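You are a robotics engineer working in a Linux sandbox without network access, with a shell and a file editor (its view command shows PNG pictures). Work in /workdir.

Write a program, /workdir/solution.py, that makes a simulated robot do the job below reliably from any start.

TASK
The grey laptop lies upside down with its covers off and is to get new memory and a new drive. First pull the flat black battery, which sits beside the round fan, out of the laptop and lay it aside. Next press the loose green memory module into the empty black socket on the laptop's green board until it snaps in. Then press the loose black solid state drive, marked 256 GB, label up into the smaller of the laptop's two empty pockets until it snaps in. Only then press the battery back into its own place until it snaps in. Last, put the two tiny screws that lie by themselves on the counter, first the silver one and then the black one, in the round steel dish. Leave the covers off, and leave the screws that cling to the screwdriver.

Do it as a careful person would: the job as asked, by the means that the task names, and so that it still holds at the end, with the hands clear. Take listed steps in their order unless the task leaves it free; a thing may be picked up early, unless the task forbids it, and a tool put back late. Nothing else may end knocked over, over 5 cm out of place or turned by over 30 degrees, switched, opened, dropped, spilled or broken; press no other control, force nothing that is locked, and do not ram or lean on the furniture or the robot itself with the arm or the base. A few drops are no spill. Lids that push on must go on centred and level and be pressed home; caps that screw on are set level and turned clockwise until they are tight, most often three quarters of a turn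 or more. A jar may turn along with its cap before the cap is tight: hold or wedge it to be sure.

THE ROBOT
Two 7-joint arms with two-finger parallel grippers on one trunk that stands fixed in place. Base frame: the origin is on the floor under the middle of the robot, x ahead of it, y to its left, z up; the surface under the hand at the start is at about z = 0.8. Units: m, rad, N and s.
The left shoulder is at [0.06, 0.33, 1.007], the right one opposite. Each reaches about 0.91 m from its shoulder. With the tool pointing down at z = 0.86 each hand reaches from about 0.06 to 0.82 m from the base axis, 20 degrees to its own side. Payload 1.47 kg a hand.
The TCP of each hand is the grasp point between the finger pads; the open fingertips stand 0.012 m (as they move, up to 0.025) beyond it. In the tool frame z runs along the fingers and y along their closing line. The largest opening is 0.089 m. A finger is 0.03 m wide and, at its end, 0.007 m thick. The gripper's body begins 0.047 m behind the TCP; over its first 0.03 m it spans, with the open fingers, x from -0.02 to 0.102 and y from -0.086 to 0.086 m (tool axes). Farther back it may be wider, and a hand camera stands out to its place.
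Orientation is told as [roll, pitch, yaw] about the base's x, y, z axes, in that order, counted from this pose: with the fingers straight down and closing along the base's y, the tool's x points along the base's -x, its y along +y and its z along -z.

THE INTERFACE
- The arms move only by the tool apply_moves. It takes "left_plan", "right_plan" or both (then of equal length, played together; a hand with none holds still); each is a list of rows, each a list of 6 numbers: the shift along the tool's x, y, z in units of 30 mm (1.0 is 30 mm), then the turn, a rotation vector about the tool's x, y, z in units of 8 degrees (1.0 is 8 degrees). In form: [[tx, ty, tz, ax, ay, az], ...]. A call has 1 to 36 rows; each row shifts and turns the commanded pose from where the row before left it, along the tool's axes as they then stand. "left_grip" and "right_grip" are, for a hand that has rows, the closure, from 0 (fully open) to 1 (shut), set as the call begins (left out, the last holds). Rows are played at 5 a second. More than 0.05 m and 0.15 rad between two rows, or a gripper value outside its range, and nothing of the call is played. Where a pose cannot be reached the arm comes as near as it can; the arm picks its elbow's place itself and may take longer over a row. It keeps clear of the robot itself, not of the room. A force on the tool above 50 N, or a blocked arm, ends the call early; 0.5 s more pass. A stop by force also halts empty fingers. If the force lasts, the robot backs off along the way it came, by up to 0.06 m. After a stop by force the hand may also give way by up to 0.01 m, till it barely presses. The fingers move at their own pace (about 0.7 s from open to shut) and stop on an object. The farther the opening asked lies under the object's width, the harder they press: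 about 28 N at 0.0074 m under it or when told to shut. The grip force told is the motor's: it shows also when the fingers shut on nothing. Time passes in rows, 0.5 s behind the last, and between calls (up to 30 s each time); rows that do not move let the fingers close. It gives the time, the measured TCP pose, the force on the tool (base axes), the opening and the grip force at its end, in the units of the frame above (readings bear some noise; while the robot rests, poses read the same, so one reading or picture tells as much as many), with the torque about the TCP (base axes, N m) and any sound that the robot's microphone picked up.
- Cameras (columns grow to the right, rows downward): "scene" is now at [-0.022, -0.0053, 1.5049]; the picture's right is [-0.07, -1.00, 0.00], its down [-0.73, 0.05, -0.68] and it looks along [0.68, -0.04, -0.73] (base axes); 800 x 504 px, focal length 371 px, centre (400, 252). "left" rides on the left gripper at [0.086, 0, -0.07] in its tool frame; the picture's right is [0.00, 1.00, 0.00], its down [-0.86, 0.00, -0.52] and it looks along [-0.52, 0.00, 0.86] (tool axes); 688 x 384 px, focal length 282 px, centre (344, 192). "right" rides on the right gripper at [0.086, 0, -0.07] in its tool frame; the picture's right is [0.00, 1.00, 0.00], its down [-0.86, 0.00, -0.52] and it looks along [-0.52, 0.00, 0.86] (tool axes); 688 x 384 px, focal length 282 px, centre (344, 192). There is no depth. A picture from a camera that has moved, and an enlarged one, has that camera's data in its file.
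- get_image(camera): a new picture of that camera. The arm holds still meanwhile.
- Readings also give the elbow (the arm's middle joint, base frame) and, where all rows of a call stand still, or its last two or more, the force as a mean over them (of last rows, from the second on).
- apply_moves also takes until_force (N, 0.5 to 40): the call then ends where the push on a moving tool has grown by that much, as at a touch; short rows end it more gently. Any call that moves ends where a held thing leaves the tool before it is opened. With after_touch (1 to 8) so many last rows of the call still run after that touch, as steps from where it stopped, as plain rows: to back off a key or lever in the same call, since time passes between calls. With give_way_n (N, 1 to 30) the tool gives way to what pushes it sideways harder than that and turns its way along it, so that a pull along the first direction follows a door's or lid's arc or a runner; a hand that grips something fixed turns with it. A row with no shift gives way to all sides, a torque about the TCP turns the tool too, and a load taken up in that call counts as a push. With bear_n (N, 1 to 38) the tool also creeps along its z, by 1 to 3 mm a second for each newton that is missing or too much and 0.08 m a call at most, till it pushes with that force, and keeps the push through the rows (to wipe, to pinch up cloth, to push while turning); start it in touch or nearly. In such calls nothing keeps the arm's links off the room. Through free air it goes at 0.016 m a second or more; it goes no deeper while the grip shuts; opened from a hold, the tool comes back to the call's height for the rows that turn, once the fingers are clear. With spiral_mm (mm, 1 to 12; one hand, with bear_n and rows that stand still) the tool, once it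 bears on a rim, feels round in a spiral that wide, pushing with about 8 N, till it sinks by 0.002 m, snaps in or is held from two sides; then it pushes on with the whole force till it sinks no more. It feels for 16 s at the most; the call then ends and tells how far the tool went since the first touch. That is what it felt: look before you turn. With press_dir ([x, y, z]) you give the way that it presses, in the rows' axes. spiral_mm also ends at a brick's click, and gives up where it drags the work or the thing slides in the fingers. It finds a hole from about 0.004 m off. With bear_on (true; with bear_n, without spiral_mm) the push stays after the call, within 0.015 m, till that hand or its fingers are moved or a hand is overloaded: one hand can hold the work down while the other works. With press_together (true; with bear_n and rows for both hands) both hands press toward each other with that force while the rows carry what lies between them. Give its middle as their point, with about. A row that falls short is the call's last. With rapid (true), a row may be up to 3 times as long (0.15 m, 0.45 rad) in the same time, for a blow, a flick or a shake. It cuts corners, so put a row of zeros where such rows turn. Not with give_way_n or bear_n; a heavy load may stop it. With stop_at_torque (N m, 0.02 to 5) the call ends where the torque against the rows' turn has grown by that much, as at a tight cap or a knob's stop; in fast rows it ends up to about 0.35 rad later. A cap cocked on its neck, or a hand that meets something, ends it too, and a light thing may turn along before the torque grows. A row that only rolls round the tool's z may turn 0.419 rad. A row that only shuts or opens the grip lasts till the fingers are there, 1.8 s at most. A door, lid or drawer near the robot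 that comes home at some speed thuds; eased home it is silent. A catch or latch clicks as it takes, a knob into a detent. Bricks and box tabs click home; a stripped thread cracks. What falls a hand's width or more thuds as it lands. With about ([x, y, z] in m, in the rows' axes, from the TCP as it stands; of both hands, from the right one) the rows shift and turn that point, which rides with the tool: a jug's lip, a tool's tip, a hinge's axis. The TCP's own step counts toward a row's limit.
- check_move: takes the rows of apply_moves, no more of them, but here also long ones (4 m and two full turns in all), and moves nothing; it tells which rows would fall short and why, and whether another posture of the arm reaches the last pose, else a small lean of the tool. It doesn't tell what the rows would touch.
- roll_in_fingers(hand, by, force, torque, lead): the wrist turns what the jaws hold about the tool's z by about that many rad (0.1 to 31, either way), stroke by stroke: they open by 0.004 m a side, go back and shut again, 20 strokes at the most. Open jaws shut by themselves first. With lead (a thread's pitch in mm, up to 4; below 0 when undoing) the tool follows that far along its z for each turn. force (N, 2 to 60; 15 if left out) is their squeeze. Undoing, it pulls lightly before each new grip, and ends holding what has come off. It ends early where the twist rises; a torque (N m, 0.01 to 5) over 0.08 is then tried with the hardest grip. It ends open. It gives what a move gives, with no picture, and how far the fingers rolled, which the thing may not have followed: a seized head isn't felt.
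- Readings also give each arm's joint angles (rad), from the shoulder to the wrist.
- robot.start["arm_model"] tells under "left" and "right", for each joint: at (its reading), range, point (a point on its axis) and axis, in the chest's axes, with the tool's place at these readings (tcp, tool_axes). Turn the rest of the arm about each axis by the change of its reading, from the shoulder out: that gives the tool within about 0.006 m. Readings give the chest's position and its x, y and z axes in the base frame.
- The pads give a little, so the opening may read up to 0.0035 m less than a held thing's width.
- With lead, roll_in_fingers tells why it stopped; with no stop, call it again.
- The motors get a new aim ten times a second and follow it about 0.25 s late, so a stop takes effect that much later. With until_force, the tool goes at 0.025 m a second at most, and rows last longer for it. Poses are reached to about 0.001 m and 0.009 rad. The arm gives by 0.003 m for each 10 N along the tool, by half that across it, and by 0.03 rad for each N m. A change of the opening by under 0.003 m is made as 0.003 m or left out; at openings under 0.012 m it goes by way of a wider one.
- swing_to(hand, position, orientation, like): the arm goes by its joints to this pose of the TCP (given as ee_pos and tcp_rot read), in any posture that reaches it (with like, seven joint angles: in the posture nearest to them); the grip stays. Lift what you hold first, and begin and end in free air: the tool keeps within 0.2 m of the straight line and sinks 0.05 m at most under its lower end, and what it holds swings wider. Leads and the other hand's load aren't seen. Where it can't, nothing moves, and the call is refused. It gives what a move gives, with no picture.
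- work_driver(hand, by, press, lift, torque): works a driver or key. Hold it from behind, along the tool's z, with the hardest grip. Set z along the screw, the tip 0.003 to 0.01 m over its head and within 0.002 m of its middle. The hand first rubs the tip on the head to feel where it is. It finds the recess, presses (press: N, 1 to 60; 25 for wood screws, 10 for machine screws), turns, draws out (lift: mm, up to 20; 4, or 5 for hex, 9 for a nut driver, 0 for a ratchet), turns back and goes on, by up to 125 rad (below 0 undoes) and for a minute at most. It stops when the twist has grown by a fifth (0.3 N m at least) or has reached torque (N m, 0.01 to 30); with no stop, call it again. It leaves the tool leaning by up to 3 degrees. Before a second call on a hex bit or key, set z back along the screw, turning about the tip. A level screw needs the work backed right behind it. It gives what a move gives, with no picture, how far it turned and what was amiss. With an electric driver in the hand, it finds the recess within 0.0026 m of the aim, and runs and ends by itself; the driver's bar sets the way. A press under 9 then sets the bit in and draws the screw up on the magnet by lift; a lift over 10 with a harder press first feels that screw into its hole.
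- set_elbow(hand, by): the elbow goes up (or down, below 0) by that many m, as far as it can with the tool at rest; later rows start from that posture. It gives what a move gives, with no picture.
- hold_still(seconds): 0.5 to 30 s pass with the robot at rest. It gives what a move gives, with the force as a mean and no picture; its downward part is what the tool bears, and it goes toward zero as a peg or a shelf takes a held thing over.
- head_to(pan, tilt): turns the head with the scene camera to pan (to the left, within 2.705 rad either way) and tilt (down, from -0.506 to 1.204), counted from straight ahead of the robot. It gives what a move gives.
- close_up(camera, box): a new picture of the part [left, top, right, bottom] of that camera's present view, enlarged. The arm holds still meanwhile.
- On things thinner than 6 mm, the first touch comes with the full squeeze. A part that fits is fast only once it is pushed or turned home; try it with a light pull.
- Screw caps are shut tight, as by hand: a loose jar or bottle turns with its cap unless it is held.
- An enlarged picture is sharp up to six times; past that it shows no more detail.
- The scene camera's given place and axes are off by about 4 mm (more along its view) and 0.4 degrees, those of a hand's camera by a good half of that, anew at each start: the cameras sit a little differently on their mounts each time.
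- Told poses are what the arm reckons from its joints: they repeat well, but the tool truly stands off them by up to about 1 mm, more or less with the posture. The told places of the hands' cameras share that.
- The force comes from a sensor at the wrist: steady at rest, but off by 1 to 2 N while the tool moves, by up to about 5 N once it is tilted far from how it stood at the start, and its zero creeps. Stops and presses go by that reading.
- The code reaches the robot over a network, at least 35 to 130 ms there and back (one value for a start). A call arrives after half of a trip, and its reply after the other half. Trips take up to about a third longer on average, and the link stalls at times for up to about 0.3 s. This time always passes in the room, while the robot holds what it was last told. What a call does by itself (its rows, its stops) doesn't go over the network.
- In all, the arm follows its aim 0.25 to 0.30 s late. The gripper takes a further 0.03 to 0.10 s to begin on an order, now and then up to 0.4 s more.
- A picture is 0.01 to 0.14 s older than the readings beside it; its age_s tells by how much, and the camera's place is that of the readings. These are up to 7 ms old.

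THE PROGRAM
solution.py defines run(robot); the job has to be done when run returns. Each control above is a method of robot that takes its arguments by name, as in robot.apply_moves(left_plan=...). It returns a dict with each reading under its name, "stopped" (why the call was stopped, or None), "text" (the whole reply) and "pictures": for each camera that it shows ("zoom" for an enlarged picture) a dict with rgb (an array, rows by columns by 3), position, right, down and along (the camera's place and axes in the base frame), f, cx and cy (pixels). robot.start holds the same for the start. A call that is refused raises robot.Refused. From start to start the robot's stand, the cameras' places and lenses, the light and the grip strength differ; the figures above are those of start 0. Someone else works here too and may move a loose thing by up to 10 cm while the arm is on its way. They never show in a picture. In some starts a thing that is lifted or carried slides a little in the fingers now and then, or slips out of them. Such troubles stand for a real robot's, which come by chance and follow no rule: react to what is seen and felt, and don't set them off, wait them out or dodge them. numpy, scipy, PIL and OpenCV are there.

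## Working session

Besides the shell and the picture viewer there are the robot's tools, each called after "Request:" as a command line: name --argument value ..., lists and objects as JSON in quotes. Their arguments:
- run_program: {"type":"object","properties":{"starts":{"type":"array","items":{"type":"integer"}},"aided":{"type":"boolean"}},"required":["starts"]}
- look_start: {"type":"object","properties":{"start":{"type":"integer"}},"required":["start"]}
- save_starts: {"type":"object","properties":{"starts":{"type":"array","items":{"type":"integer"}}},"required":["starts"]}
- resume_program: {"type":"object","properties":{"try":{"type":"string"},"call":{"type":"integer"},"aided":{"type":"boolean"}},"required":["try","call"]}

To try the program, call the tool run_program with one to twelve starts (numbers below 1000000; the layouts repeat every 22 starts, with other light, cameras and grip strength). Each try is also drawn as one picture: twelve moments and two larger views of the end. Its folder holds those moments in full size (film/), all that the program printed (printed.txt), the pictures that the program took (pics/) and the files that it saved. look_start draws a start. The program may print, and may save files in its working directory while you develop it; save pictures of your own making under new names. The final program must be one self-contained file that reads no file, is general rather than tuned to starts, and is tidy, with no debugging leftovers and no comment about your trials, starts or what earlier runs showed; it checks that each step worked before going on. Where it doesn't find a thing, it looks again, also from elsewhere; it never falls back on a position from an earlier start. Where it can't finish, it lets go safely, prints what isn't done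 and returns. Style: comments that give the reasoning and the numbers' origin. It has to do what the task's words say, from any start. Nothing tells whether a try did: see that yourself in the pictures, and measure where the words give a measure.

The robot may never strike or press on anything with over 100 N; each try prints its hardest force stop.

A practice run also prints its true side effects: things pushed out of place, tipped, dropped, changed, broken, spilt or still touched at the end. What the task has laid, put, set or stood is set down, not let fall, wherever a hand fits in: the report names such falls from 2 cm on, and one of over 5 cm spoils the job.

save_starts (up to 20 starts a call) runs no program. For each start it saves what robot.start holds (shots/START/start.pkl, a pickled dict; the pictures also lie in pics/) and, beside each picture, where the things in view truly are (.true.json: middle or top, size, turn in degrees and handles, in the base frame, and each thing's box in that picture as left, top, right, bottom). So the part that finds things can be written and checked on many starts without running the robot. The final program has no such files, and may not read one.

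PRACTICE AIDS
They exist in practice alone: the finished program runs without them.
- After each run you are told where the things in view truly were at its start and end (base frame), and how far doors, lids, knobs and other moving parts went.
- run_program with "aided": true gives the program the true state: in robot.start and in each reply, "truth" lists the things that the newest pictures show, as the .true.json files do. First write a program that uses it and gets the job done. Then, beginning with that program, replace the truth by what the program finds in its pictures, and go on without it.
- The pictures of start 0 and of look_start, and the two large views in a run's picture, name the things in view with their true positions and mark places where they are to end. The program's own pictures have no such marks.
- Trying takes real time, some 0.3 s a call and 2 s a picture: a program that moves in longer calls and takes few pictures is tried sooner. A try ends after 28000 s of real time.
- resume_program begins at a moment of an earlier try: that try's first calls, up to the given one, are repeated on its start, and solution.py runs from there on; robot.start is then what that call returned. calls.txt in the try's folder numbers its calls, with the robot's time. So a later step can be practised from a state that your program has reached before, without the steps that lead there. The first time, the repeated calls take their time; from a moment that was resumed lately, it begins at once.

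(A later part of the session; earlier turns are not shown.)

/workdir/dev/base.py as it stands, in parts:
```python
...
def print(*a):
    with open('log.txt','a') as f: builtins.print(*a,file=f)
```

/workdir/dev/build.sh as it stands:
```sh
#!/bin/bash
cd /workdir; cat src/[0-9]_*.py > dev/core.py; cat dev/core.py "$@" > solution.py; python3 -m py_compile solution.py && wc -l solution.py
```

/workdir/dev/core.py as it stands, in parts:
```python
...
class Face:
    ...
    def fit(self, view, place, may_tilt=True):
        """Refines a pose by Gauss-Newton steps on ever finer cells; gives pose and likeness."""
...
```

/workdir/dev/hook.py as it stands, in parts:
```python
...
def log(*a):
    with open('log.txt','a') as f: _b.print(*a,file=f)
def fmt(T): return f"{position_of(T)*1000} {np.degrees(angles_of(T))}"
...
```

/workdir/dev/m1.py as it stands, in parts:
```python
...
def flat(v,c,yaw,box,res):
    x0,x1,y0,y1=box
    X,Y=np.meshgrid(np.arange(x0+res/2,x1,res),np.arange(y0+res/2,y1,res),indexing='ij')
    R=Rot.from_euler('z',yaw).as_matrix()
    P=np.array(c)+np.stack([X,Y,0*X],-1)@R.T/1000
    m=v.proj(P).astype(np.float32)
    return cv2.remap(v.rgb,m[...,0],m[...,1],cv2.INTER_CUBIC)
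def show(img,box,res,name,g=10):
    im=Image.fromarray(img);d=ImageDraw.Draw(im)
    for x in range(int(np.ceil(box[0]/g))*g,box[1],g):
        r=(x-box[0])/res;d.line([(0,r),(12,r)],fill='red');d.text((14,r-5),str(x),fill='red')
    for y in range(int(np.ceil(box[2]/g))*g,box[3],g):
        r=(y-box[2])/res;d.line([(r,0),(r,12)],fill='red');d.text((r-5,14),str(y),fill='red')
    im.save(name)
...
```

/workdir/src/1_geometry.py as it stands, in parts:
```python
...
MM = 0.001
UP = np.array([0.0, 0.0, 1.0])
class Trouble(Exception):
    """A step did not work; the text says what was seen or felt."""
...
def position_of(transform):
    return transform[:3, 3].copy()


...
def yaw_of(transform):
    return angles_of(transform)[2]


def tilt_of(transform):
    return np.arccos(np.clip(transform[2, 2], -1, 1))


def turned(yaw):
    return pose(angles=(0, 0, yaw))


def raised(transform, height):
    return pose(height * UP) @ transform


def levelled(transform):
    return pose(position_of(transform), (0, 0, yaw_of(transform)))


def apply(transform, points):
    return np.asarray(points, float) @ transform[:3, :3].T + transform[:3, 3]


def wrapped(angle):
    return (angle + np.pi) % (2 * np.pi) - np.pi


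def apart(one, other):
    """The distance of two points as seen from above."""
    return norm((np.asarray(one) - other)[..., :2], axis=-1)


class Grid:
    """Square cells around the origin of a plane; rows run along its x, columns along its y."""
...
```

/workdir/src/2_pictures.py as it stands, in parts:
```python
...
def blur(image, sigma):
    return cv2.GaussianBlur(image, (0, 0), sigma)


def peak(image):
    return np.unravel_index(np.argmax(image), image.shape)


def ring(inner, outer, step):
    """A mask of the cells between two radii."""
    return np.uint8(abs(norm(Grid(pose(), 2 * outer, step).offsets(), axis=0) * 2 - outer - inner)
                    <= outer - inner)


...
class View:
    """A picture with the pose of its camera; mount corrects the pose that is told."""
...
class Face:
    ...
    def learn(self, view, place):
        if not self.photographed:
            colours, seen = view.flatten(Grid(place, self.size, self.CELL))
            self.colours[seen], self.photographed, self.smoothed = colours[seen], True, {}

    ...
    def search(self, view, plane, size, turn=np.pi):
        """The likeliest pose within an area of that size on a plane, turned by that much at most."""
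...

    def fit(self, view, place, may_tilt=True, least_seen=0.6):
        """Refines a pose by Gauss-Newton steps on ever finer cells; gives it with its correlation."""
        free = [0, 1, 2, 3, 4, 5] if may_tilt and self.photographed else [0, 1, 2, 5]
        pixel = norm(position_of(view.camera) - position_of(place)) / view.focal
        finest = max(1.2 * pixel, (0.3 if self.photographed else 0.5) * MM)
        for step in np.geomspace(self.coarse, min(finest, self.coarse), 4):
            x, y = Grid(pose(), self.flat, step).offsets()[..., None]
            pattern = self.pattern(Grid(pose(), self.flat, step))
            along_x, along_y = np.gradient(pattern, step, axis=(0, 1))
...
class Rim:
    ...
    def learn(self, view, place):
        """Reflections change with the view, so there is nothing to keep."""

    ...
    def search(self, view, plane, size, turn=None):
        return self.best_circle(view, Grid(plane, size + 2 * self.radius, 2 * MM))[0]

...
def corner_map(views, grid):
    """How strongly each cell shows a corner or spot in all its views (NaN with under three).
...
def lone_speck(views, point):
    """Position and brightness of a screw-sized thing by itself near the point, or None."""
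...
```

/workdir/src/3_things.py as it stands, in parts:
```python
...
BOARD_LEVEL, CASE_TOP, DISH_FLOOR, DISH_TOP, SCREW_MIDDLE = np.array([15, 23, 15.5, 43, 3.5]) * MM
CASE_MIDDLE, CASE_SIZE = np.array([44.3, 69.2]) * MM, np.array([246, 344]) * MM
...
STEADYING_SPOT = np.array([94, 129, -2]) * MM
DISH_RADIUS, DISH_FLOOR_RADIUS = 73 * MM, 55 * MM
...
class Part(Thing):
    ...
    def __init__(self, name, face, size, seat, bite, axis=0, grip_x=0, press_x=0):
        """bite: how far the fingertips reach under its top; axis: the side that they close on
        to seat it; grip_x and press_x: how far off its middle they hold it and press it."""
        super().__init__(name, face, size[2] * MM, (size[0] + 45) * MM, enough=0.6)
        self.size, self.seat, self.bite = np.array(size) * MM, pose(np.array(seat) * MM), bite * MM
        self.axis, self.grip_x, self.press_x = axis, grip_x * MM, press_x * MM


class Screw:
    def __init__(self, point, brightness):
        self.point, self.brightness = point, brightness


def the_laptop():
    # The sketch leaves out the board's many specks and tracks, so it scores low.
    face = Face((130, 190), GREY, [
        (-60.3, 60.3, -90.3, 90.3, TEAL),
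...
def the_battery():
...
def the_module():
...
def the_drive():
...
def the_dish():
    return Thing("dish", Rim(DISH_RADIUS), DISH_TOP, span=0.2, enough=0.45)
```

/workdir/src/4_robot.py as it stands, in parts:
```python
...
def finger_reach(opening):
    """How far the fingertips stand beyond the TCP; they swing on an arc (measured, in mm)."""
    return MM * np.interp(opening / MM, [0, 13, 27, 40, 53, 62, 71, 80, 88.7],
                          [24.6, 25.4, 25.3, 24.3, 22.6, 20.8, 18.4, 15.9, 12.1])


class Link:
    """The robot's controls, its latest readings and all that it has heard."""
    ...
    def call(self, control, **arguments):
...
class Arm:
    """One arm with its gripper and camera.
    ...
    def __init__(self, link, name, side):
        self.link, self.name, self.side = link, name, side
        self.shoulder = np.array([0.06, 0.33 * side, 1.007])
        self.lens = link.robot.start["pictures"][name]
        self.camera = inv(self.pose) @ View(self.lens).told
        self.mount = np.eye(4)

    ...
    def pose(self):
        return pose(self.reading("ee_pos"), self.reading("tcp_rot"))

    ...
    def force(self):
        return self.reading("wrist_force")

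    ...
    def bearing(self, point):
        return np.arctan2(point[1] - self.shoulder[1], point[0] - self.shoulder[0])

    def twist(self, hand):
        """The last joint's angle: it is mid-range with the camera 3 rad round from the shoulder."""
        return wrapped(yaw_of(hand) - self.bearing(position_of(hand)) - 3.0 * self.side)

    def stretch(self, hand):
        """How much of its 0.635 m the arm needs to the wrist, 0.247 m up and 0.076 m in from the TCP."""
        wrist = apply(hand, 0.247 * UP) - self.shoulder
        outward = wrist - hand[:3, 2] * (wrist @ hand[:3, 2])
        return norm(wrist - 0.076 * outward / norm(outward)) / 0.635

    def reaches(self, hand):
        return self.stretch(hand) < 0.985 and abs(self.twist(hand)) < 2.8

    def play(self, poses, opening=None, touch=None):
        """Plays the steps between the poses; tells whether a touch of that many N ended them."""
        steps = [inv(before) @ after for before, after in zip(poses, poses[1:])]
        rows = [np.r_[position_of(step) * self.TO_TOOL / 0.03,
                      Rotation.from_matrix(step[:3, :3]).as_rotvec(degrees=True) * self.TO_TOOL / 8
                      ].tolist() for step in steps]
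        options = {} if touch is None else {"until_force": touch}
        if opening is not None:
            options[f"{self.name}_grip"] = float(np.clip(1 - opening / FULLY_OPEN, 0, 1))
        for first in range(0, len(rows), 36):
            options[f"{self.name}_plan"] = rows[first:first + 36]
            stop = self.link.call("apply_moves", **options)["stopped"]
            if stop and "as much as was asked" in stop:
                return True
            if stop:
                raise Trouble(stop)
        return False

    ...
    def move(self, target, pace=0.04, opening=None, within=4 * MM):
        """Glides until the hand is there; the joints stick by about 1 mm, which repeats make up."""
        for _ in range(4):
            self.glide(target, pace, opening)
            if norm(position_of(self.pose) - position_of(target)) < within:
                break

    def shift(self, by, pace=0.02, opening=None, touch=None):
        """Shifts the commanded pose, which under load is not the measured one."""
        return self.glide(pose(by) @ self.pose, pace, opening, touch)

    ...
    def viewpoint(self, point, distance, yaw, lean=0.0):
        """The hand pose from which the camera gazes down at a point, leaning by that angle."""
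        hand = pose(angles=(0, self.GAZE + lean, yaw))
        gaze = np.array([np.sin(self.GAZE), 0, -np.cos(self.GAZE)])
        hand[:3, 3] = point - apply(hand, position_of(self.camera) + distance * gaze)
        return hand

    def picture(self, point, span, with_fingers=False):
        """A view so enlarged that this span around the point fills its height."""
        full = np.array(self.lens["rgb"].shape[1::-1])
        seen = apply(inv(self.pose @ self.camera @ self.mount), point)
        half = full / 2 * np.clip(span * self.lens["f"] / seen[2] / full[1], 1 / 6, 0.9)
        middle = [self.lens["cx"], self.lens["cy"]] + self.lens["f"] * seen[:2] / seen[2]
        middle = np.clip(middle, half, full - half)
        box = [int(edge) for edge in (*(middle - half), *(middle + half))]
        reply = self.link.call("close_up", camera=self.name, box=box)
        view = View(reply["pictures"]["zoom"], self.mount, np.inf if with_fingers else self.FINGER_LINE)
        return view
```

```bash
cd /workdir && python3 - <<'E'
s=open('src/3_things.py').read()
s=s.replace('''        super().__init__(name, face, size[2] * MM, (size[0] + 45) * MM, enough=0.6)
''','''        # It is sought 8 mm up, midway between lying on the counter and lying in the laptop.
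        super().__init__(name, face, (size[2] + 8) * MM, (size[0] + 45) * MM, enough=0.6)
''').replace('''        self.axis, self.grip_x, self.press_x = axis, grip_x * MM, press_x * MM
''','''        self.axis, self.grip_x, self.press_x = axis, grip_x * MM, press_x * MM
        self.misses = 0

    def grips(self):
        """The widths and hand poses by which it can be held, the best first."""
        sides = [(0, (0, share * self.size[1])) for share in (0, 0.22, -0.22)]
        ends = [(1, (self.grip_x, 0))] if self.axis == 1 else []
        return [(self.size[axis], pose((*offset, finger_reach(self.size[axis]) - self.bite),
                                       (0, 0, (1 - axis) * np.pi / 2)))
                for axis, offset in ends + sides]
''').replace('''        self.point, self.brightness = point, brightness
''','''        self.point, self.brightness = point, brightness
        self.misses, self.lifted, self.released = 0, False, False
''')
open('src/3_things.py','w').write(s)
s=open('src/4_robot.py').read()
s=s.replace('''        view = View(reply["pictures"]["zoom"], self.mount, np.inf if with_fingers else self.FINGER_LINE)
        return view
''','''        return View(reply["pictures"]["zoom"], self.mount, np.inf if with_fingers else self.FINGER_LINE)
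''').replace('''    def play(self''','''    def strain(self, hand):
        return self.stretch(hand) + 0.05 * abs(self.twist(hand))

    def leaning_to(self, tips):
        """The most upright hand pose that brings the fingertips to a point, or None."""
        hands = (pose(tips, (0, lean, self.bearing(tips) + np.pi)) @ pose(finger_reach(0) * UP)
                 for lean in np.arange(0, 0.75, 0.05))
        return next((hand for hand in hands if self.reaches(raised(hand, 0.04))), None)

    def play(self''')
open('src/4_robot.py','w').write(s)
E
cat > src/5_bench.py <<'E'

# ------------------------------------------------------------------ looking

class Bench:
    """Finds the things on the counter and keeps track of where they are."""

    def __init__(self, robot):
        self.link = Link(robot)
        self.arms = [Arm(self.link, "right", -1), Arm(self.link, "left", 1)]
        self.counter = 0.8      # as told, until it is measured
        self.laptop, self.dish = the_laptop(), the_dish()
        self.battery, self.module, self.drive = the_battery(), the_module(), the_drive()
        self.holder = None      # the arm that holds something
        self.steadier = None    # the arm that holds the laptop down
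        self.chart = None       # the grid of the counter and its corner map

    def other(self, arm):
        return self.arms[1 - self.arms.index(arm)]

    def nearer(self, point):
        return min(self.arms, key=lambda arm: apart(arm.shoulder, point))

    def at_level(self, point, level):
        return np.array([point[0], point[1], self.counter + level])

    def off_case(self, points):
        """How far points lie outside the laptop's outline; below 0 inside."""
        inside = apply(inv(self.laptop.place), points)[..., :2] - CASE_MIDDLE
        return (abs(inside) - CASE_SIZE / 2).max(-1)

    def room(self, points):
        """How far points lie from the laptop and the dish."""
        return np.minimum(self.off_case(points), apart(points, position_of(self.dish.place)) - DISH_RADIUS)

    def travel(self, arm, hand, opening=None):
        # At this height the fingertips pass 20 mm over the dish, the tallest thing.
        arm.travel(hand, self.counter + DISH_TOP + 0.045, opening=opening)

    def park(self, arm):
        """Takes a hand out to its side, clear of the work and of the head's view."""
        rest = pose((0.3, 0.55 * arm.side, self.counter + 0.2), (0, 0, np.pi))
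        if norm(position_of(arm.pose) - position_of(rest)) > 0.02:
            self.travel(arm, rest)

    def go(self, arm, hand, opening=None):
        if self.other(arm) is not self.steadier:
            self.park(self.other(arm))
        self.travel(arm, hand, opening)

    def look(self, point, distance, span, yaw=None, lean=0.0, aside=0.0, arm=None):
        """A hand's view of a point from above; it leans more where the arm falls short."""
        arm = arm or self.holder or self.nearer(point)
        outward = arm.bearing(point) + np.pi
        # Half a turn shows the same; with the camera outward the arm reaches farthest.
        yaws = [outward] if yaw is None else [outward + wrapped(2 * (yaw - outward)) / 2, outward]
        for more in (0, 0.2, 0.4, 0.6):
            for heading in yaws:
                hand = arm.viewpoint(point, distance, heading, lean + more) @ pose((0, aside, 0))
                if arm.reaches(hand):
                    self.go(arm, hand)
                    return arm.picture(point, span)
        raise Trouble("a place to look at is out of reach")

    def look_around(self, point, distance, span):
        """Four views of a point, from above and from three sides about 0.4 rad off."""
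        return [self.look(point, distance, span, lean=lean, aside=aside * distance)
                for lean, aside in [(0.25, -0.4), (0.25, 0.4), (-0.35, 0), (0, 0)]]

    def sweep(self, middle, size, distance=0.32):
        """Views all over an area, half a picture apart, so that each spot is in about four."""
        spacing = np.array([0.31, 0.5]) * distance
        xs, ys = (middle[i] + np.linspace(-0.5, 0.5, round(size[i] / spacing[i]) + 1) * size[i]
                  for i in (0, 1))
        for row, y in enumerate(ys):
            for x in xs[::-1] if row % 2 else xs:
                point = self.at_level((x, y), 0)
                if x > 0.2 and apart(self.nearer(point).shoulder, point) < 0.85:
                    yield self.look(point, distance, 0.72 * distance, yaw=0)

    def work_area(self):
        """Middle and size of the counter's part beside and behind the laptop that the hands reach."""
        middle = (0.45, 0) if self.laptop.place is None else apply(self.laptop.place, (*CASE_MIDDLE, 0))
        return self.at_level((middle[0] + 0.09, middle[1]), 0), np.array([0.4, 1.12])

    def wide_views(self, thing):
        """Ever wider looks: over where a thing was, from the head, then all over by hand."""
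        if thing.place is not None:
            yield self.look(position_of(thing.place), 0.36, 0.4)
        if self.holder is None:
            for arm in self.arms:
                self.park(arm)
        for pan in (0, -0.55, 0.55):
            # Enlarged twice and tilted so, the picture runs from 0.25 to 1.05 m ahead.
            self.link.call("head_to", pan=pan, tilt=0.92)
            rows, columns = self.link.robot.start["pictures"]["scene"]["rgb"].shape[:2]
            box = [columns // 4, rows // 4, 3 * columns // 4, 3 * rows // 4]
            yield View(self.link.call("close_up", camera="scene", box=box)["pictures"]["zoom"])
        if self.holder is None:
            yield from self.sweep(*self.work_area(), distance=0.4)

    def sight(self, thing, view, guess, size=0.04, turn=0.26, **options):
        """The thing's pose if the view shows it near the guess, else None."""
        start = thing.face.search(view, guess, size, turn) if size else guess
        place, score = thing.face.fit(view, start, **options)
        if score < thing.enough or abs(place[2, 3] - guess[2, 3]) > 0.05 or tilt_of(place) > 1:
            return None
        # A tilt under 1.5 degrees is within the error of a single view.
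        return levelled(place) if tilt_of(place) < 0.026 else place

    def guesses(self, thing):
        if thing.place is not None:
            yield levelled(thing.place)
        for view in self.wide_views(thing):
            # This area holds all that either hand can reach ahead of the robot.
            guess = thing.face.search(view, pose(self.at_level((0.55, 0), thing.level)), np.array([0.7, 1.5]))
            if thing.face.fit(view, guess, may_tilt=False)[1] > 0.85 * thing.enough:
                yield guess

    def find(self, thing):
        """Finds a thing, wherever it has got to, and measures it from right above."""
        options = {"turn": np.pi, "may_tilt": thing is not self.laptop}
        distance = 0.27 if thing is self.dish else 0.2
        for guess in self.guesses(thing):
            if apart(self.nearer(position_of(guess)).shoulder, position_of(guess)) > 0.9:
                continue
            for _ in range(3):
                view = self.look(position_of(guess), distance, thing.span, yaw_of(guess))
                place = self.sight(thing, view, guess, size=0.07, **options)
                if place is None:
                    break
                if apart(position_of(place), position_of(guess)) < 8 * MM:
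                    thing.place = place
                    thing.face.learn(view, place)
                    return
                guess = levelled(place)
        raise Trouble(f"the {thing.name} is nowhere to be seen")

    def calibrate(self, arm):
        """Finds how the camera sits on a hand: from all sides the board must be in one place."""
        board, sightings = self.laptop.place, []
        outward = arm.bearing(position_of(board)) + np.pi
        for distance, turn, lean in [(0.2, 0, 0), (0.34, 0, 0), (0.22, 1.5, 0.5), (0.22, 1.5, -0.4),
                                     (0.22, 0, -0.4), (0.22, -1.5, -0.4), (0.22, -1.5, 0.5)]:
            view = self.look(position_of(board), distance, self.laptop.span, outward + turn, lean, arm=arm)
            place = self.sight(self.laptop, view, board, turn=0)
            if place is None:
                raise Trouble("the laptop's board is not where it was")
            sightings.append((view.told, inv(view.camera) @ place))
        marks = np.array([(x, y, 0) for x in (-0.045, 0.045) for y in (-0.06, 0.06)])
        usual_error = np.array([3, 3, 6, 4, 4, 4]) * MM     # of a mount, in m and rad

        def unpack(values):
            return pose(values[:3], values[3:6]), board @ pose(values[6:9], (0, 0, values[9]))

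        def misfit(values):
            """In units of 0.5 mm, by which the arm's own reckoning is off."""
            mount, place = unpack(values)
            errors = [values[:6] / usual_error]
            for told, relative in sightings:
                seen, due = apply(relative, marks), apply(inv(told @ mount) @ place, marks)
                errors.append((seen - due * seen[:, 2:] / due[:, 2:])[:, :2].ravel() / (0.5 * MM))
            return np.concatenate(errors)

        result = least_squares(misfit, np.zeros(10), x_scale=MM)
        if np.std(result.fun) > 2:
            raise Trouble("the views of the board disagree")
        arm.mount, self.laptop.place = unpack(result.x)
        self.counter = self.laptop.place[2, 3] - BOARD_LEVEL

    def chart_area(self, middle, size, distance=0.32):
        grid = Grid(pose(self.at_level(middle, SCREW_MIDDLE)), size + 0.06, distance / 400)
        return grid, corner_map(list(self.sweep(middle, size, distance)), grid)

    def survey(self):
        self.find(self.laptop)
        for arm in self.arms:
            self.calibrate(arm)
        self.find(self.dish)
        self.chart = self.chart_area(*self.work_area())

    def free_place(self, part, arm):
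        """The clear place on the counter that is nearest to a part's seat."""
        grid, corners = self.chart
        points, seat = grid.points(), self.laptop.place @ part.seat
        # Grain stays under 5 on the map and a screw reaches 10; what is unseen counts as taken.
        taken = np.where(self.room(points) < 0, 5, np.nan_to_num(np.maximum(corners - 5, 0), nan=5))
        # 45 mm stay free at its sides, for the fingers, and 30 mm at its ends.
        rows, columns = np.int32((part.size[:2] + (0.09, 0.06)) / grid.step)
        # One screw in that area weighs as much as half a metre more to go.
        cost = 50 * cv2.blur(np.float32(taken), (columns, rows)) + apart(points, position_of(seat))
        # Glass does not show, but level with the laptop's far half there is surely counter.
        depth = points[..., 0] - apply(self.laptop.place, (*CASE_MIDDLE, 0))[0]
        cost[(depth < 0.02) | (depth > CASE_SIZE[0] / 2) | (apart(points, arm.shoulder) > 0.62)] = np.inf
        return pose(self.at_level(grid.point(peak(-cost)), part.size[2]), (0, 0, yaw_of(seat)))

    @staticmethod
    def specks(grid, corners, allowed, most):
        """The spots of a corner map that stand out most from all within 8 to 16 mm of them."""
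        corners = np.float32(np.nan_to_num(corners) * allowed)
        scores = corners / (cv2.dilate(corners, ring(8 * MM, 16 * MM, grid.step)) + 0.5)
        points = grid.points()
        for _ in range(most):
            if scores.max() < 1.4:
                return
            point = points[peak(scores)]
            scores[apart(points, point) < 12 * MM] = 0
            yield point

    def screw_at(self, point):
        """The screw that lies by itself on the counter at a point, or None."""
        point = self.at_level(point, SCREW_MIDDLE)
        found = lone_speck(self.look_around(point, 0.19, 0.075), point)
        return found and Screw(*found)

    def loose_screws(self, chart, known):
        """The screws that a chart shows, other than the known ones, each checked from close by."""
        grid, corners = chart
        for point in self.specks(grid, corners, self.room(grid.points()) > 6 * MM, most=8):
            if all(apart(point, screw.point) > 10 * MM for screw in known):
                screw = self.screw_at(point)
                if screw:
                    yield screw

    def screws_in_dish(self):
        """Where screws lie on the floor of the dish."""
        self.find(self.dish)
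        middle = self.at_level(position_of(self.dish.place), DISH_FLOOR + 2 * MM)
        views, grid = self.look_around(middle, 0.25, 0.15), Grid(pose(middle), 0.13, 0.5 * MM)
        on_floor = norm(grid.offsets(), axis=0) < DISH_FLOOR_RADIUS
        return [point for point in self.specks(grid, corner_map(views, grid), on_floor, most=4)
                if lone_speck(views, point)]

E
cat > src/6_job.py <<'E'

# ------------------------------------------------------------------ handling

class Job(Bench):
    """The steps of the job. Each begins by looking, so it can be taken again after any trouble."""

    def __init__(self, robot):
        super().__init__(robot)
        self.held, self.held_width, self.in_hand = None, 0.0, np.eye(4)
        self.screws, self.in_dish = [], []

    @staticmethod
    def lower(arm, hand, gap, beyond, touch=2.0):
        """Lines up this gap over a pose, then sinks at 2.5 mm/s; tells whether it touched.

        The arm stops 0.25 s late, which at that speed adds little more than 1 N.
        """
        arm.move(raised(hand, gap), pace=0.01, within=0.5 * MM)
        return arm.shift(-(gap + beyond) * UP, pace=0.5 * MM, touch=touch)

    def hold(self, arm, thing):
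        self.holder, self.held, self.held_width = arm, thing, arm.opening

    def holds(self):
        """Empty fingers close by 8 mm on a part and shut on a screw, whose shank reads 2 mm."""
        return self.holder is not None and self.holder.opening > max(self.held_width - 6 * MM, MM)

    def check_hold(self):
        if not self.holds():
            raise Trouble("the fingers are empty")

    def let_go(self):
        """Opens by 4 mm a side, which no neighbour is nearer than, and lifts the hand clear."""
        arm, self.holder = self.holder, None
        arm.grip(arm.opening + 8 * MM)
        arm.shift(0.03 * UP, pace=0.008)

    # -- the battery, the memory module and the drive

    def seat_of(self, part):
        return self.laptop.place @ part.seat

    def off_seat(self, part):
        """How far the part's worst corner lies beside its seat, and how far above it."""
        corners = part.size * [(x, y, 0) for x in (-0.5, 0.5) for y in (-0.5, 0.5)]
        offsets = apply(inv(self.seat_of(part)) @ part.place, corners) - corners
        return norm(offsets[:, :2], axis=1).max(), offsets[:, 2].max()

    def lies_on_seat(self, part):
        """Until it is pressed, a part rests on its catches, up to 3 mm high."""
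        beside, above = self.off_seat(part)
        return beside < 4 * MM and above < 5 * MM

    def snapped(self):
        return self.link.heard.rfind("snap") > self.link.heard.rfind("pop")

    def glance(self, arm, part, guess):
        """Measures a part from where the hand is, between or under its fingers."""
        view = arm.picture(position_of(guess), part.span, with_fingers=True)
        place = self.sight(part, view, guess)
        if place is None:
            raise Trouble(f"the {part.name} is not where it should be")
        part.place = place

    def glance_at_laptop(self, arm):
        """Measures the laptop again, for it creeps when pressed; a strip of its board will do."""
        view = arm.picture(position_of(self.laptop.place), 0.25, with_fingers=True)
        place = self.sight(self.laptop, view, self.laptop.place, size=0, may_tilt=False, least_seen=0.1)
        if place is None or norm(position_of(place) - position_of(self.laptop.place)) > 4 * MM:
            hand = arm.pose
            self.find(self.laptop)
            self.go(arm, hand)
        else:
            self.laptop.place = place

    def choose_grip(self, part, destination):
        """The arm, width and grip to take a part with; each miss moves on to the next grip."""
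        choices = []
        for width, grip in part.grips():
            # The open fingers' outer corners: 4.5 mm of play and 7.5 mm of finger a side.
            fingers = [(x, side * (width / 2 + 0.012), 0) for x in (-0.012, 0.012) for side in (-1, 1)]
            if self.room(position_of(part.place)) > 0 > self.room(apply(part.place @ grip, fingers)).min():
                continue
            ways = []
            for way in (grip, grip @ turned(np.pi)):
                hands = [part.place @ way, destination @ way]
                # The camera's housing stands out 0.1 m and has to point away from a helping hand.
                if self.steadier and apart(apply(hands[0], (-0.1, 0, 0)), self.steadier.tips) < 0.1:
                    continue
                ways += [(max(map(arm.strain, hands)), arm, width, way) for arm in self.arms
                         if arm is not self.steadier and all(map(arm.reaches, hands))]
            if ways:
                choices.append(min(ways, key=lambda way: way[0])[1:])
        if not choices:
            raise Trouble(f"no hand can get at the {part.name}")
        return choices[part.misses % len(choices)]

    def take(self, part, destination):
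        """Grips a part that has just been found and lifts it free."""
        arm, width, grip = self.choose_grip(part, destination)
        opening = width + 9 * MM
        self.go(arm, part.place @ grip @ pose(0.035 * UP), opening)
        self.glance(arm, part, part.place)
        hand = part.place @ grip
        part.misses += 1
        # The tips sink by this much as they close. On the counter they feel for its surface,
        # so as to catch a thin card's edge without pinching the soft mat under it.
        sink = finger_reach(width) - finger_reach(opening)
        on_counter = part.place[2, 3] - part.size[2] < self.counter + 4 * MM
        spare = part.size[2] - part.bite if on_counter else 0
        arm.move(hand @ pose(part.bite * UP), pace=0.01, within=0.5 * MM)
        depth = part.bite + (sink + spare + 3 * MM if on_counter else 0)
        if arm.shift(-depth * hand[:3, 2], pace=0.5 * MM, touch=2):
            height = (inv(hand) @ arm.pose)[2, 3] + sink + spare
            if height > part.bite - MM:
                raise Trouble(f"a finger lands on something beside the {part.name}")
            hand = hand @ pose(height * UP)
        arm.move(hand, pace=0.003, within=0.5 * MM)
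        # 8 mm under the width gives the full squeeze, and empty fingers stay off the surface.
        if abs(arm.grip(width - 8 * MM) - width) > 3 * MM:
            raise Trouble(f"the fingers miss the {part.name}")
        part.misses = 0
        self.hold(arm, part)
        self.in_hand = inv(arm.pose) @ part.place
        # A seat lets go at 35 N at the most, and the arm gives by up to 20 mm under that pull.
        if arm.shift(0.02 * UP, pace=0.003, touch=38):
            arm.move(hand, pace=0.003)
            self.let_go()
            raise Trouble(f"the {part.name} does not come free")
        self.check_hold()

    def carry(self, part, destination):
        """Carries the held part low and level to over a place, and sees how it now sits."""
        arm = self.holder
        here = position_of(arm.pose @ self.in_hand)
        way = np.linspace(here, position_of(destination), 20)
        by_dish = apart(way, position_of(self.dish.place)).min() < DISH_RADIUS + 0.075
        level = (DISH_TOP if by_dish else CASE_TOP) + 8 * MM + part.size[2]
        for point, yaw in [(here, yaw_of(arm.pose @ self.in_hand)), (way[-1], yaw_of(destination))]:
            arm.move(pose(self.at_level(point, level), (0, 0, yaw)) @ inv(self.in_hand), pace=0.02)
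        self.check_hold()
        self.glance(arm, part, arm.pose @ self.in_hand)
        self.in_hand = inv(arm.pose) @ part.place

    def set_down(self, part, destination, highest):
        """Lowers the held part till it touches, at most so high over the place, and lets go."""
        arm, hand = self.holder, destination @ inv(self.in_hand)
        touched = self.lower(arm, hand, highest + 2 * MM, 5 * MM)
        if not touched or arm.pose[2, 3] - hand[2, 3] > highest:
            raise Trouble(f"the {part.name} does not come to rest at the height of its place")
        part.place = destination
        self.let_go()
        self.glance(arm, part, destination)

    def touch_down(self, arm, tips, yaw, lean=0.0):
        """Rests the shut fingers on a point."""
        hand = pose(tips, (0, lean, yaw)) @ pose(finger_reach(0) * UP)
        if norm(position_of(arm.pose) - position_of(hand)) > 0.06:
            self.go(arm, raised(hand, 0.03))
        arm.grip(0)
        if not self.lower(arm, hand, 3 * MM + 0.012 * abs(lean), 6 * MM):
            raise Trouble("the fingers find nothing to press on")

    @staticmethod
    def push(arm, force, done=lambda: False):
        """Pushes down by about 3 N a step, up to a force; gives the shift that was commanded.

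        Under load the arm springs outward and would shove the laptop along, so each step also
        takes back the drift and yields 0.3 mm to each newton from the side.
        """
        anchor, total = position_of(arm.pose), np.zeros(3)
        while not done() and arm.force[2] < force and total[2] > -0.03:
            sideways = 0.7 * (anchor - position_of(arm.pose)) + 0.3 * MM * arm.force
            step = np.array([*np.clip(sideways[:2], -1.5 * MM, 1.5 * MM), -1.5 * MM])
            arm.shift(step)
            total += step
        return total

    def press_home(self, arm, part):
        """Presses a part that lies on its seat till it snaps; push fits take 35 N at the most."""
        self.touch_down(arm, apply(part.place, (part.press_x, 0, 0)), yaw_of(arm.pose))
        arm.shift(-self.push(arm, 37, self.snapped), pace=0.004)
        arm.shift(0.025 * UP)
        arm.grip(0.08)

    def steady_laptop(self):
        """Holds the laptop down with one hand: it weighs less than the battery's catch holds."""
        tips = apply(self.laptop.place, STEADYING_SPOT)
        toward = position_of(self.battery.place) - tips
        arm = min(self.arms, key=lambda arm: arm.shoulder @ toward)
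        # Its camera points away from the battery, and it leans away to leave the other hand room.
        self.touch_down(arm, tips, np.arctan2(toward[1], toward[0]), lean=-0.3)
        self.steadier = arm
        self.push(arm, 10)

    def take_battery_out(self):
        battery = self.battery
        if self.holder is None:
            first_sight = not battery.face.photographed
            self.find(self.laptop)
            if first_sight:
                battery.place = self.seat_of(battery)
            self.find(battery)
            if first_sight:
                battery.seat = inv(self.laptop.place) @ battery.place
            if self.lies_on_seat(battery):
                self.steady_laptop()
            arm = self.other(self.steadier) if self.steadier else self.nearer(position_of(battery.place))
            self.take(battery, self.free_place(battery, arm))
        aside = self.free_place(battery, self.holder)
        self.carry(battery, aside)
        # From here on the place counts as taken, by the battery or by what kept it from lying flat.
        grid, corners = self.chart
        corners[apart(grid.points(), position_of(aside)) < 0.03] = np.nan
        self.set_down(battery, aside, highest=5 * MM)
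        self.steadier = None

    def fit_in(self, part):
        if self.holder is None:
            self.find(self.laptop)
            self.find(part)
            if self.snapped() and self.lies_on_seat(part):
                return
            self.take(part, self.seat_of(part))
        arm = self.holder
        self.carry(part, self.seat_of(part))
        self.glance_at_laptop(arm)
        # The drive's pocket has no room for fingers: they meet its walls 8 mm over the seat.
        self.set_down(part, self.seat_of(part), highest=(10 if part is self.drive else 5) * MM)
        if not self.snapped():
            if not self.lies_on_seat(part):
                raise Trouble(f"the {part.name} lies beside its seat")
            self.press_home(arm, part)
            self.glance(arm, part, self.seat_of(part))
        self.glance_at_laptop(arm)
        if not (self.snapped() and self.lies_on_seat(part)):
            raise Trouble(f"the {part.name} has not snapped in")

    # -- the screws

    def tell_screws_apart(self):
        """Finds both loose screws; the silver one is about twice as bright as the black one."""
        self.screws = []
        for screw in self.loose_screws(self.chart, self.screws):
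            self.screws.append(screw)
            if len(self.screws) == 2:
                self.screws.sort(key=lambda screw: -screw.brightness)
                self.in_dish = self.screws_in_dish()
                return
        self.find(self.dish)
        self.chart = self.chart_area(*self.work_area(), distance=0.26)
        raise Trouble("fewer than two loose screws are to be seen")

    def find_screw(self, screw):
        """Looks for a screw where it was, around there, then all over; tells whether it is found."""
        others = [other for other in self.screws if other is not screw]
        found = self.room(screw.point) > 0 and self.screw_at(screw.point)
        for area, distance in [((screw.point, np.array([0.24, 0.24])), 0.24), (self.work_area(), 0.32)]:
            found = found or next(self.loose_screws(self.chart_area(*area, distance), others), None)
        if found:
            screw.point = found.point
        return bool(found)

    def pose_in_dish(self, arm):
        """The hand pose for setting a screw on the dish's floor, or None if it is out of reach."""
        middle = self.at_level(position_of(self.dish.place), DISH_FLOOR)
        # 25 mm from the middle the fingers clear the wall; they keep 28 mm from the other screw.
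        points = [middle + apply(turned(angle), (0.025, 0, 0)) for angle in np.arange(12) * np.pi / 6]
        free = [point for point in points if all(apart(point, screw) > 0.028 for screw in self.in_dish)]
        return arm.leaning_to(min(free or points, key=lambda point: apart(point, arm.shoulder)))

    def pinch(self, screw):
        """Picks a screw off the counter, with the fingers turned to where they have room."""
        opening = 17 * MM
        fingers = [(x, y, 0) for x in (-0.013, 0.013) for y in (-0.022, 0.022)]
        hands = [pose(self.at_level(screw.point, finger_reach(opening)), (0, 0, yaw))
                 for yaw in yaw_of(self.laptop.place) + np.arange(8) * np.pi / 4]
        ways = sorted(((arm.strain(hand) - 50 * min(self.room(apply(hand, fingers)).min(), 0.01), arm, hand)
                       for arm in self.arms for hand in hands
                       if arm.reaches(hand) and self.pose_in_dish(arm) is not None), key=lambda way: way[0])
        if not ways:
            raise Trouble("no hand reaches both the screw and the dish")
        _, arm, hand = ways[screw.misses % len(ways[:4])]
        screw.misses += 1
        self.go(arm, raised(hand, 0.035), opening)
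        # The mat adds 2 mm to the counter; a touch any higher is on the screw or on something else.
        if not self.lower(arm, hand, 10 * MM, 4 * MM) or arm.tips[2] > self.counter + 4 * MM:
            raise Trouble("the fingers do not come down on the counter beside the screw")
        # Just off the surface they close without dragging the mat.
        arm.shift(0.8 * MM * UP)
        if not MM < arm.grip(0) < 9 * MM:
            raise Trouble("the fingers miss the screw")
        self.hold(arm, screw)
        screw.misses, screw.lifted = 0, True
        arm.move(raised(hand, DISH_TOP + 3 * MM), pace=0.008)
        self.check_hold()

    def way_round(self, start, end):
        """The shortest way that keeps beside the laptop, where a lost screw could do harm."""
        corners = [apply(self.laptop.place, (*(CASE_MIDDLE + (CASE_SIZE / 2 + 0.045) * side), 0))
                   for side in [(1, 1), (1, -1)]]
        ways = [[start, *via, end] for via in [[], corners[:1], corners[1:], corners, corners[::-1]]]
        margin = min(0.02, self.off_case(start) - 2 * MM, self.off_case(end) - 2 * MM)
        return next((way for way in ways
                     if self.off_case(np.linspace(way[:-1], way[1:], 30)).min() > margin), ways[0])[1:]

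    def set_in_dish(self, screw):
        arm = self.holder
        for point in self.way_round(arm.tips, position_of(self.dish.place))[:-1]:
            hand = arm.leaning_to(self.at_level(point, DISH_TOP + 3 * MM))
            if hand is not None:
                arm.move(hand, pace=0.02)
        for _ in range(2):
            hand, expected = self.pose_in_dish(arm), self.dish.place
            if hand is None:
                raise Trouble("the dish is out of reach")
            # The screw's end and a leaning finger's corner hang up to 7 mm under the tips' middle.
            over = raised(hand, DISH_TOP - DISH_FLOOR + 12 * MM)
            away = self.at_level(arm.tips, 0) - self.at_level(position_of(expected), 0)
            if norm(away) > DISH_RADIUS + 0.05:
                arm.move(pose(away / norm(away) * 0.1 - 9 * MM * UP) @ over, pace=0.02)
            arm.travel(over, over[2, 3], pace=0.02)
            self.check_hold()
            place = self.sight(self.dish, arm.picture(position_of(expected), 0.3, with_fingers=True), expected)
            if place is not None and apart(position_of(place), position_of(expected)) < 5 * MM:
                break
            self.find(self.dish)
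            self.in_dish = [apply(self.dish.place @ inv(expected), point) for point in self.in_dish]
        if not self.lower(arm, hand, 12 * MM, 5 * MM) or arm.pose[2, 3] > hand[2, 3] + 10 * MM:
            raise Trouble("the fingers do not come down on the floor of the dish")
        screw.point, screw.released = arm.tips, self.holds()
        self.let_go()

    def has_arrived(self):
        """Whether the dish shows one screw more than before."""
        points = self.screws_in_dish()
        if len(points) <= len(self.in_dish):
            return False
        self.in_dish = points
        return True

    def clear_away(self, number):
        screw = self.screws[number]
        if self.holder is None:
            if screw.lifted and self.has_arrived():
                return
            if not self.find_screw(screw):
                # Let go on the dish's floor and nowhere on the counter, it is lost in the sheen.
                if screw.released:
                    return
                raise Trouble("the screw is nowhere to be seen")
            self.pinch(screw)
        self.set_in_dish(screw)
        if not self.has_arrived():
            raise Trouble("the screw does not show in the dish")

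    # -- after trouble

    def recover(self):
        """Notes where a thing left the fingers, and lifts the hands off whatever they touch."""
        if self.holder is not None and not self.holds():
            if isinstance(self.held, Screw):
                self.held.point = self.holder.tips
            else:
                last = self.holder.pose @ self.in_hand
                self.held.place = pose(self.at_level(position_of(last), self.held.level), (0, 0, yaw_of(last)))
            self.holder = None
        self.steadier = None
        for arm in self.arms:
            rise = self.counter + DISH_TOP + 3 * MM - arm.tips[2]
            if rise > 0:
                if arm is not self.holder and arm.force[2] < 3:
                    arm.grip(arm.opening + 9 * MM)
                arm.shift(rise * UP, pace=0.008)

    def persist(self, step, tries=6):
        """Takes a step till it has worked; the last trouble is passed on."""
        self.link.heard = ""
        for left in reversed(range(tries)):
            try:
                return step()
            except Trouble:
                self.recover()
                if not left:
                    raise

    def finish(self):
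        """Sets down whatever is still held, right under the hand, and takes the hands away."""
        if self.holder is not None:
            self.holder.shift((self.counter - self.holder.tips[2]) * UP, pace=MM, touch=3)
            self.let_go()
        for arm in self.arms:
            self.park(arm)


def run(robot):
    job = Job(robot)
    steps = [
        ("find the laptop and the dish", job.survey),
        ("take the battery out", job.take_battery_out),
        ("fit the memory module", lambda: job.fit_in(job.module)),
        ("fit the drive", lambda: job.fit_in(job.drive)),
        ("put the battery back", lambda: job.fit_in(job.battery)),
        ("find the two screws", job.tell_screws_apart),
        ("put the silver screw in the dish", lambda: job.clear_away(0)),
        ("put the black screw in the dish", lambda: job.clear_away(1)),
    ]
    try:
        while steps:
            job.persist(steps[0][1])
            steps.pop(0)
        print("All steps are done.")
    except Trouble as trouble:
        print(f"Stopped, as {trouble}. Not done: {'; '.join(name for name, _ in steps)}.")
    try:
        job.persist(job.finish, tries=2)
    except Trouble as trouble:
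        print(f"The hands are not back at rest, as {trouble}.")
E
cat >> dev/hook.py <<'E'
def _wrap(cls,name,show=None):
    f=getattr(cls,name)
    def g(self,*a,**k):
        log(f"> {name}",*[getattr(x,'name',None) or '' for x in a],f"@{getattr(self.link,'n',0)}")
        try: r=f(self,*a,**k)
        except Trouble as t:
            log(f"! {name} TROUBLE {t}");raise
        if show: log(f"< {name}",show(self,r,*a))
        return r
    setattr(cls,name,g)
for _n in 'survey take_battery_out fit_in tell_screws_apart clear_away take carry steady_laptop press_home pinch set_in_dish recover finish set_down'.split(): _wrap(Job,_n)
_wrap(Job,'find',lambda s,r,t:t.name+' '+fmt(t.place))
_wrap(Job,'calibrate',lambda s,r,a:fmt(a.mount)+' board '+fmt(s.laptop.place))
_wrap(Job,'glance',lambda s,r,a,p,g:p.name+' inhand '+fmt(inv(a.pose)@p.place)+' seat '+fmt(inv(s.seat_of(p))@p.place))
_wrap(Job,'lies_on_seat',lambda s,r,p:f"{p.name} {r} snapped={s.snapped()} "+fmt(inv(s.seat_of(p))@p.place))
_wrap(Job,'screw_at',lambda s,r,p:f"{p*1000} -> {r and (r.point*1000,round(float(r.brightness)))}")
_wrap(Job,'screws_in_dish',lambda s,r:f"{[p*1000 for p in r]}")
_rfit=Rim.fit
def _rspy(self,*a,**k):
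    p,s=_rfit(self,*a,**k);log(f"    rim {fmt(p)} {s:.2f}");return p,s
Rim.fit=_rspy
E
dev/build.sh dev/hook.py
```

```text
1268 solution.py
```

Request:
run_program --starts '[104]'

```text
start 104: the program ran to its end; ended at 611 s after 495 calls; force stops 0; side effects: none; picture: runs/011_start104/film.png
truly, at the start (base frame, m): laptop middle [0.504, 0.027, 0.816], turned -85.0 degrees; steel parts dish middle [0.74, -0.07, 0.822], turned -90.0 degrees; cooling fan middle [0.563, -0.102, 0.818], turned to -0.0 degrees (shut 0.0, open 360.0); eight gigabyte memory module middle [0.492, -0.252, 0.804], turned -99.0 degrees; cross-head screwdriver middle [0.421, -0.277, 0.81], turned -91.0 degrees; laptop battery middle [0.555, -0.011, 0.818], turned -85.0 degrees; solid state drive middle [0.54, 0.34, 0.803], turned -90.0 degrees; laptop lid middle [0.503, 0.027, 0.805], turned to -0.0 degrees (shut 0.0, open 135.0); swivel cap middle [0.419, -0.397, 0.81], turned to 0.0 degrees (shut 0.0, open 360.0); anti-slip mat middle [0.557, -0.489, 0.801], its own corners [[0.417, 0.073, 0.801], [0.399, -1.047, 0.801], [0.697, -1.051, 0.801], [0.715, 0.069, 0.801]], 100% lying open
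truly, at the end (base frame, m): laptop middle [0.504, 0.026, 0.816], turned -85.0 degrees; laptop screw middle [0.719, -0.059, 0.819], turned 1.0 degrees; steel parts dish middle [0.74, -0.07, 0.822], turned -90.0 degrees; laptop screw middle [0.72, -0.082, 0.819], turned -76.0 degrees; swivel cap middle [0.419, -0.397, 0.81], turned to 0.0 degrees (shut 0.0, open 360.0); cross-head screwdriver middle [0.421, -0.277, 0.81], turned -91.0 degrees; anti-slip mat middle [0.557, -0.489, 0.801], its own corners [[0.417, 0.073, 0.801], [0.399, -1.047, 0.801], [0.697, -1.051, 0.801], [0.715, 0.069, 0.801]], 100% lying open; tester screwdriver middle [0.591, -0.723, 0.809], turned -91.0 degrees
truly, parts that move: cooling fan turns from 0 (shut) to 360 (open) degrees: -0 at the start, -0 to -0 on the way, -0 at the end; laptop lid turns from 0 (shut) to 135 (open) degrees: -0 at the start, -0 to -0 on the way, -0 at the end; swivel cap turns from 0 (shut) to 360 (open) degrees: 0 at the start, 0 to 0 on the way, 0 at the end; disc tray slides from 0 (shut) to 115 (open) mm: 0 at the start, 0 to 0 on the way, 0 at the end; kitchen scale tare button slides from 0 (shut) to 2 (open) mm: -0 at the start, -0 to -0 on the way, -0 at the end; middle right sliding door slides from 0 (shut) to 500 (open) mm: 0 at the start, 0 to 0 on the way, 0 at the end
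All steps are done.
```

```bash
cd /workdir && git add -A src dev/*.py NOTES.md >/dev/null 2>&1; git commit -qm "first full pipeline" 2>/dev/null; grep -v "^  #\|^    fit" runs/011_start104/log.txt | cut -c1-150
```

```text
> survey @0
> find laptop @0
< find laptop [466.7 -44.8 814.5] [0.  0.  5.1]
> calibrate right @8
< calibrate [ 0.  -0.5 -0.4] [ 0.  -0.1 -0.1] board [466.  -44.4 814.2] [0.  0.  5.1]
> calibrate left @22
< calibrate [0.1 2.5 2.7] [-0.  -0.2  0.2] board [465.7 -46.1 814.5] [0.  0.  4.9]
> find dish @37
    rim [729.  -70.  842.5] [0. 0. 0.] 0.74
    rim [739.  -68.  842.5] [0. 0. 0.] 0.63
    rim [741.  -70.  842.5] [0. 0. 0.] 0.80
< find dish [741.  -70.  842.5] [0. 0. 0.]
> take_battery_out @126
> find laptop @126
< find laptop [466.3 -45.  813.8] [0.  0.  5.1]
> find battery @129
< find battery [557.3 -11.2 823.2] [0.  0.  5.2]
> lies_on_seat battery @131
< lies_on_seat battery True snapped=False [ 0. -0.  0.] [0. 0. 0.]
> steady_laptop @131
> take battery  @143
> glance right battery  @145
< glance battery inhand [  0.4  -0.3 -52.9] [ -0.2  -0.  -90.2] seat [-0.3 -0.9 -0.9] [ 0.   0.  -0.1]
> carry battery  @154
> glance right battery  @156
< glance battery inhand [ -0.3  -0.1 -17.7] [  0.1  -0.3 -90.2] seat [  -9.2 -319.    15.6] [ 0.   0.  -0.2]
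> set_down battery  @157
> glance right battery  @164
< glance battery inhand [  0.2  -0.6 -46.9] [ -0.   -0.3 -90. ] seat [  -8.3 -317.8  -11.5] [0.  0.  0.6]
> fit_in memory module @165
> find laptop @165
< find laptop [466.2 -44.6 814. ] [0. 0. 5.]
> find memory module @170
< find memory module [ 492.7 -251.6  805.8] [ 0.   0.  -8.9]
> take memory module  @177
> glance right memory module  @179
< glance memory module inhand [  2.8   0.1 -52.4] [   0.2   -0.1 -179.8] seat [  42.3 -217.8  -15.5] [  0.    0.  -13.8]
> carry memory module  @186
! carry TROUBLE stopped in row 5 (right hand): the held thing left the tool; the commanded pose is now the measured one
! fit_in TROUBLE stopped in row 5 (right hand): the held thing left the tool; the commanded pose is now the measured one
> recover @188
> fit_in memory module @190
> find laptop @190
< find laptop [465.6 -44.3 814.1] [0.  0.  5.1]
> find memory module @193
< find memory module [ 476.6 -187.3  805.6] [  0.    0.  -10.2]
> take memory module  @197
> glance right memory module  @199
< glance memory module inhand [ -0.8  -0.5 -57. ] [ 0.4  0.1 90.2] seat [  32.  -152.1  -15. ] [  0.    0.  -15.1]
> carry memory module  @210
> glance right memory module  @212
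< glance memory module inhand [ -1.2  -0.4 -21.8] [ 0.1  0.1 89.9] seat [ 1.7  0.7 14.1] [0.  0.  0.1]
> set_down memory module  @214
> glance right memory module  @221
< glance memory module inhand [ -1.1   0.8 -53.9] [ 0.3 -0.1 90. ] seat [0.4 0.1 0.4] [0.  0.  0.2]
> lies_on_seat memory module @222
< lies_on_seat memory module True snapped=False [0.4 0.1 0.4] [0.  0.  0.2]
> press_home right memory module @222
> glance right memory module  @234
< glance memory module inhand [ -0.3  -0.2 -50. ] [ 0.4 -0.  90.1] seat [-0.2  0.1  0.1] [0.  0.  0.3]
> lies_on_seat memory module @236
< lies_on_seat memory module True snapped=True [0.  0.4 0. ] [0.  0.  0.1]
> fit_in drive @236
> find laptop @236
< find laptop [465.9 -45.5 813.2] [0.  0.  5.1]
> find drive @239
< find drive [540.4 340.2 806. ] [0.  0.  0.1]
> take drive  @246
> glance left drive  @248
< glance drive inhand [ -0.8  -0.2 -49.6] [ -0.   -0.2 -89.7] seat [142.4 222.4 -12.4] [ 0.   0.  -5.1]
> carry drive  @260
> glance left drive  @262
< glance drive inhand [ -0.4  -0.3 -15.9] [  0.4   0.4 -89.8] seat [ 0.9 -0.4 19.1] [ 0.   0.  -0.4]
> set_down drive  @264
> glance left drive  @269
< glance drive inhand [ -0.1  -0.5 -52.6] [  0.3   0.4 -89.8] seat [-0.1 -0.1  0.1] [0.  0.  0.1]
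> lies_on_seat drive @270
< lies_on_seat drive True snapped=False [-0.1 -0.1  0.1] [0.  0.  0.1]
> press_home left drive @270
> glance left drive  @280
< glance drive inhand [ -1.1   7.9 -49.6] [ -0.5   0.1 -90.1] seat [ 0.5 -1.6  0.5] [0.  0.  0.2]
> lies_on_seat drive @282
< lies_on_seat drive True snapped=True [ 0.4 -1.   0.2] [0.  0.  0.1]
> fit_in battery @282
> find laptop @282
< find laptop [466.7 -45.8 814.4] [0.  0.  5.4]
> find battery @286
< find battery [ 578.1 -327.3  811.8] [0.  0.  5.9]
> take battery  @288
> glance right battery  @290
< glance battery inhand [ -1.   -0.8 -53.4] [-0.1 -0.  89.7] seat [ -10.5 -315.6  -13. ] [0.  0.  0.3]
> carry battery  @302
> glance right battery  @304
< glance battery inhand [  0.2  -0.1 -17.7] [-0.   0.4 89.9] seat [ 0.7 -0.1 15.7] [0.  0.  0.1]
> set_down battery  @306
> glance right battery  @313
< glance battery inhand [ -0.9  -0.7 -50.8] [ 0.4  0.4 90.1] seat [-0.6  0.9 -1.1] [0.  0.  0.2]
> lies_on_seat battery @314
< lies_on_seat battery True snapped=False [-0.6  0.9 -1.1] [0.  0.  0.2]
> press_home right battery @314
> glance right battery  @323
< glance battery inhand [  0.1   0.3 -48.7] [ 0.3 -0.2 90.3] seat [-0.1  1.4 -0.8] [0.  0.  0.4]
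> lies_on_seat battery @325
< lies_on_seat battery True snapped=True [-0.2  1.4 -0.6] [0.  0.  0.4]
> tell_screws_apart @325
> screw_at  @325
< screw_at [ 620.4 -238.2  803. ] -> (array([ 620. , -239.4,  803. ]), 102)
> screw_at  @338
< screw_at [ 713.2 -155.   803. ] -> None
> screw_at  @350
< screw_at [ 710.8 -419.   803. ] -> None
> screw_at  @362
< screw_at [553.2 221.8 803. ] -> None
> screw_at  @375
< screw_at [481.2 227.4 803. ] -> (array([480.4, 227.5, 803. ]), 201)
> screws_in_dish @387
> find dish @387
    rim [741.  -70.  842.5] [0. 0. 0.] 0.81
< find dish [741.  -70.  842.5] [0. 0. 0.]
< screws_in_dish []
> clear_away  @398
> screw_at  @398
< screw_at [480.4 227.5 803. ] -> (array([480.8, 227.4, 803. ]), 197)
> pinch  @411
> set_in_dish  @421
    rim [736.  -69.  842.5] [0. 0. 0.] 0.57
> find dish @426
    rim [739.  -72.  842.5] [0. 0. 0.] 0.82
< find dish [739.  -72.  842.5] [0. 0. 0.]
    rim [736.  -69.  842.5] [0. 0. 0.] 0.56
> screws_in_dish @438
> find dish @438
    rim [741.  -69.  842.5] [0. 0. 0.] 0.79
< find dish [741.  -69.  842.5] [0. 0. 0.]
< screws_in_dish [array([719., -58., 817.]), array([741. , -69.5, 817. ])]
> clear_away  @450
> screw_at  @450
< screw_at [ 620.  -239.4  803. ] -> (array([ 620. , -240.2,  803. ]), 117)
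> pinch  @462
> set_in_dish  @472
    rim [739.  -69.  842.5] [0. 0. 0.] 0.62
> screws_in_dish @483
> find dish @483
    rim [741.  -68.  842.5] [0. 0. 0.] 0.79
< find dish [741.  -68.  842.5] [0. 0. 0.]
< screws_in_dish [array([720. , -80.5, 817. ]), array([719.5, -57. , 817. ]), array([740.5, -69.5, 817. ])]
> finish @494
```

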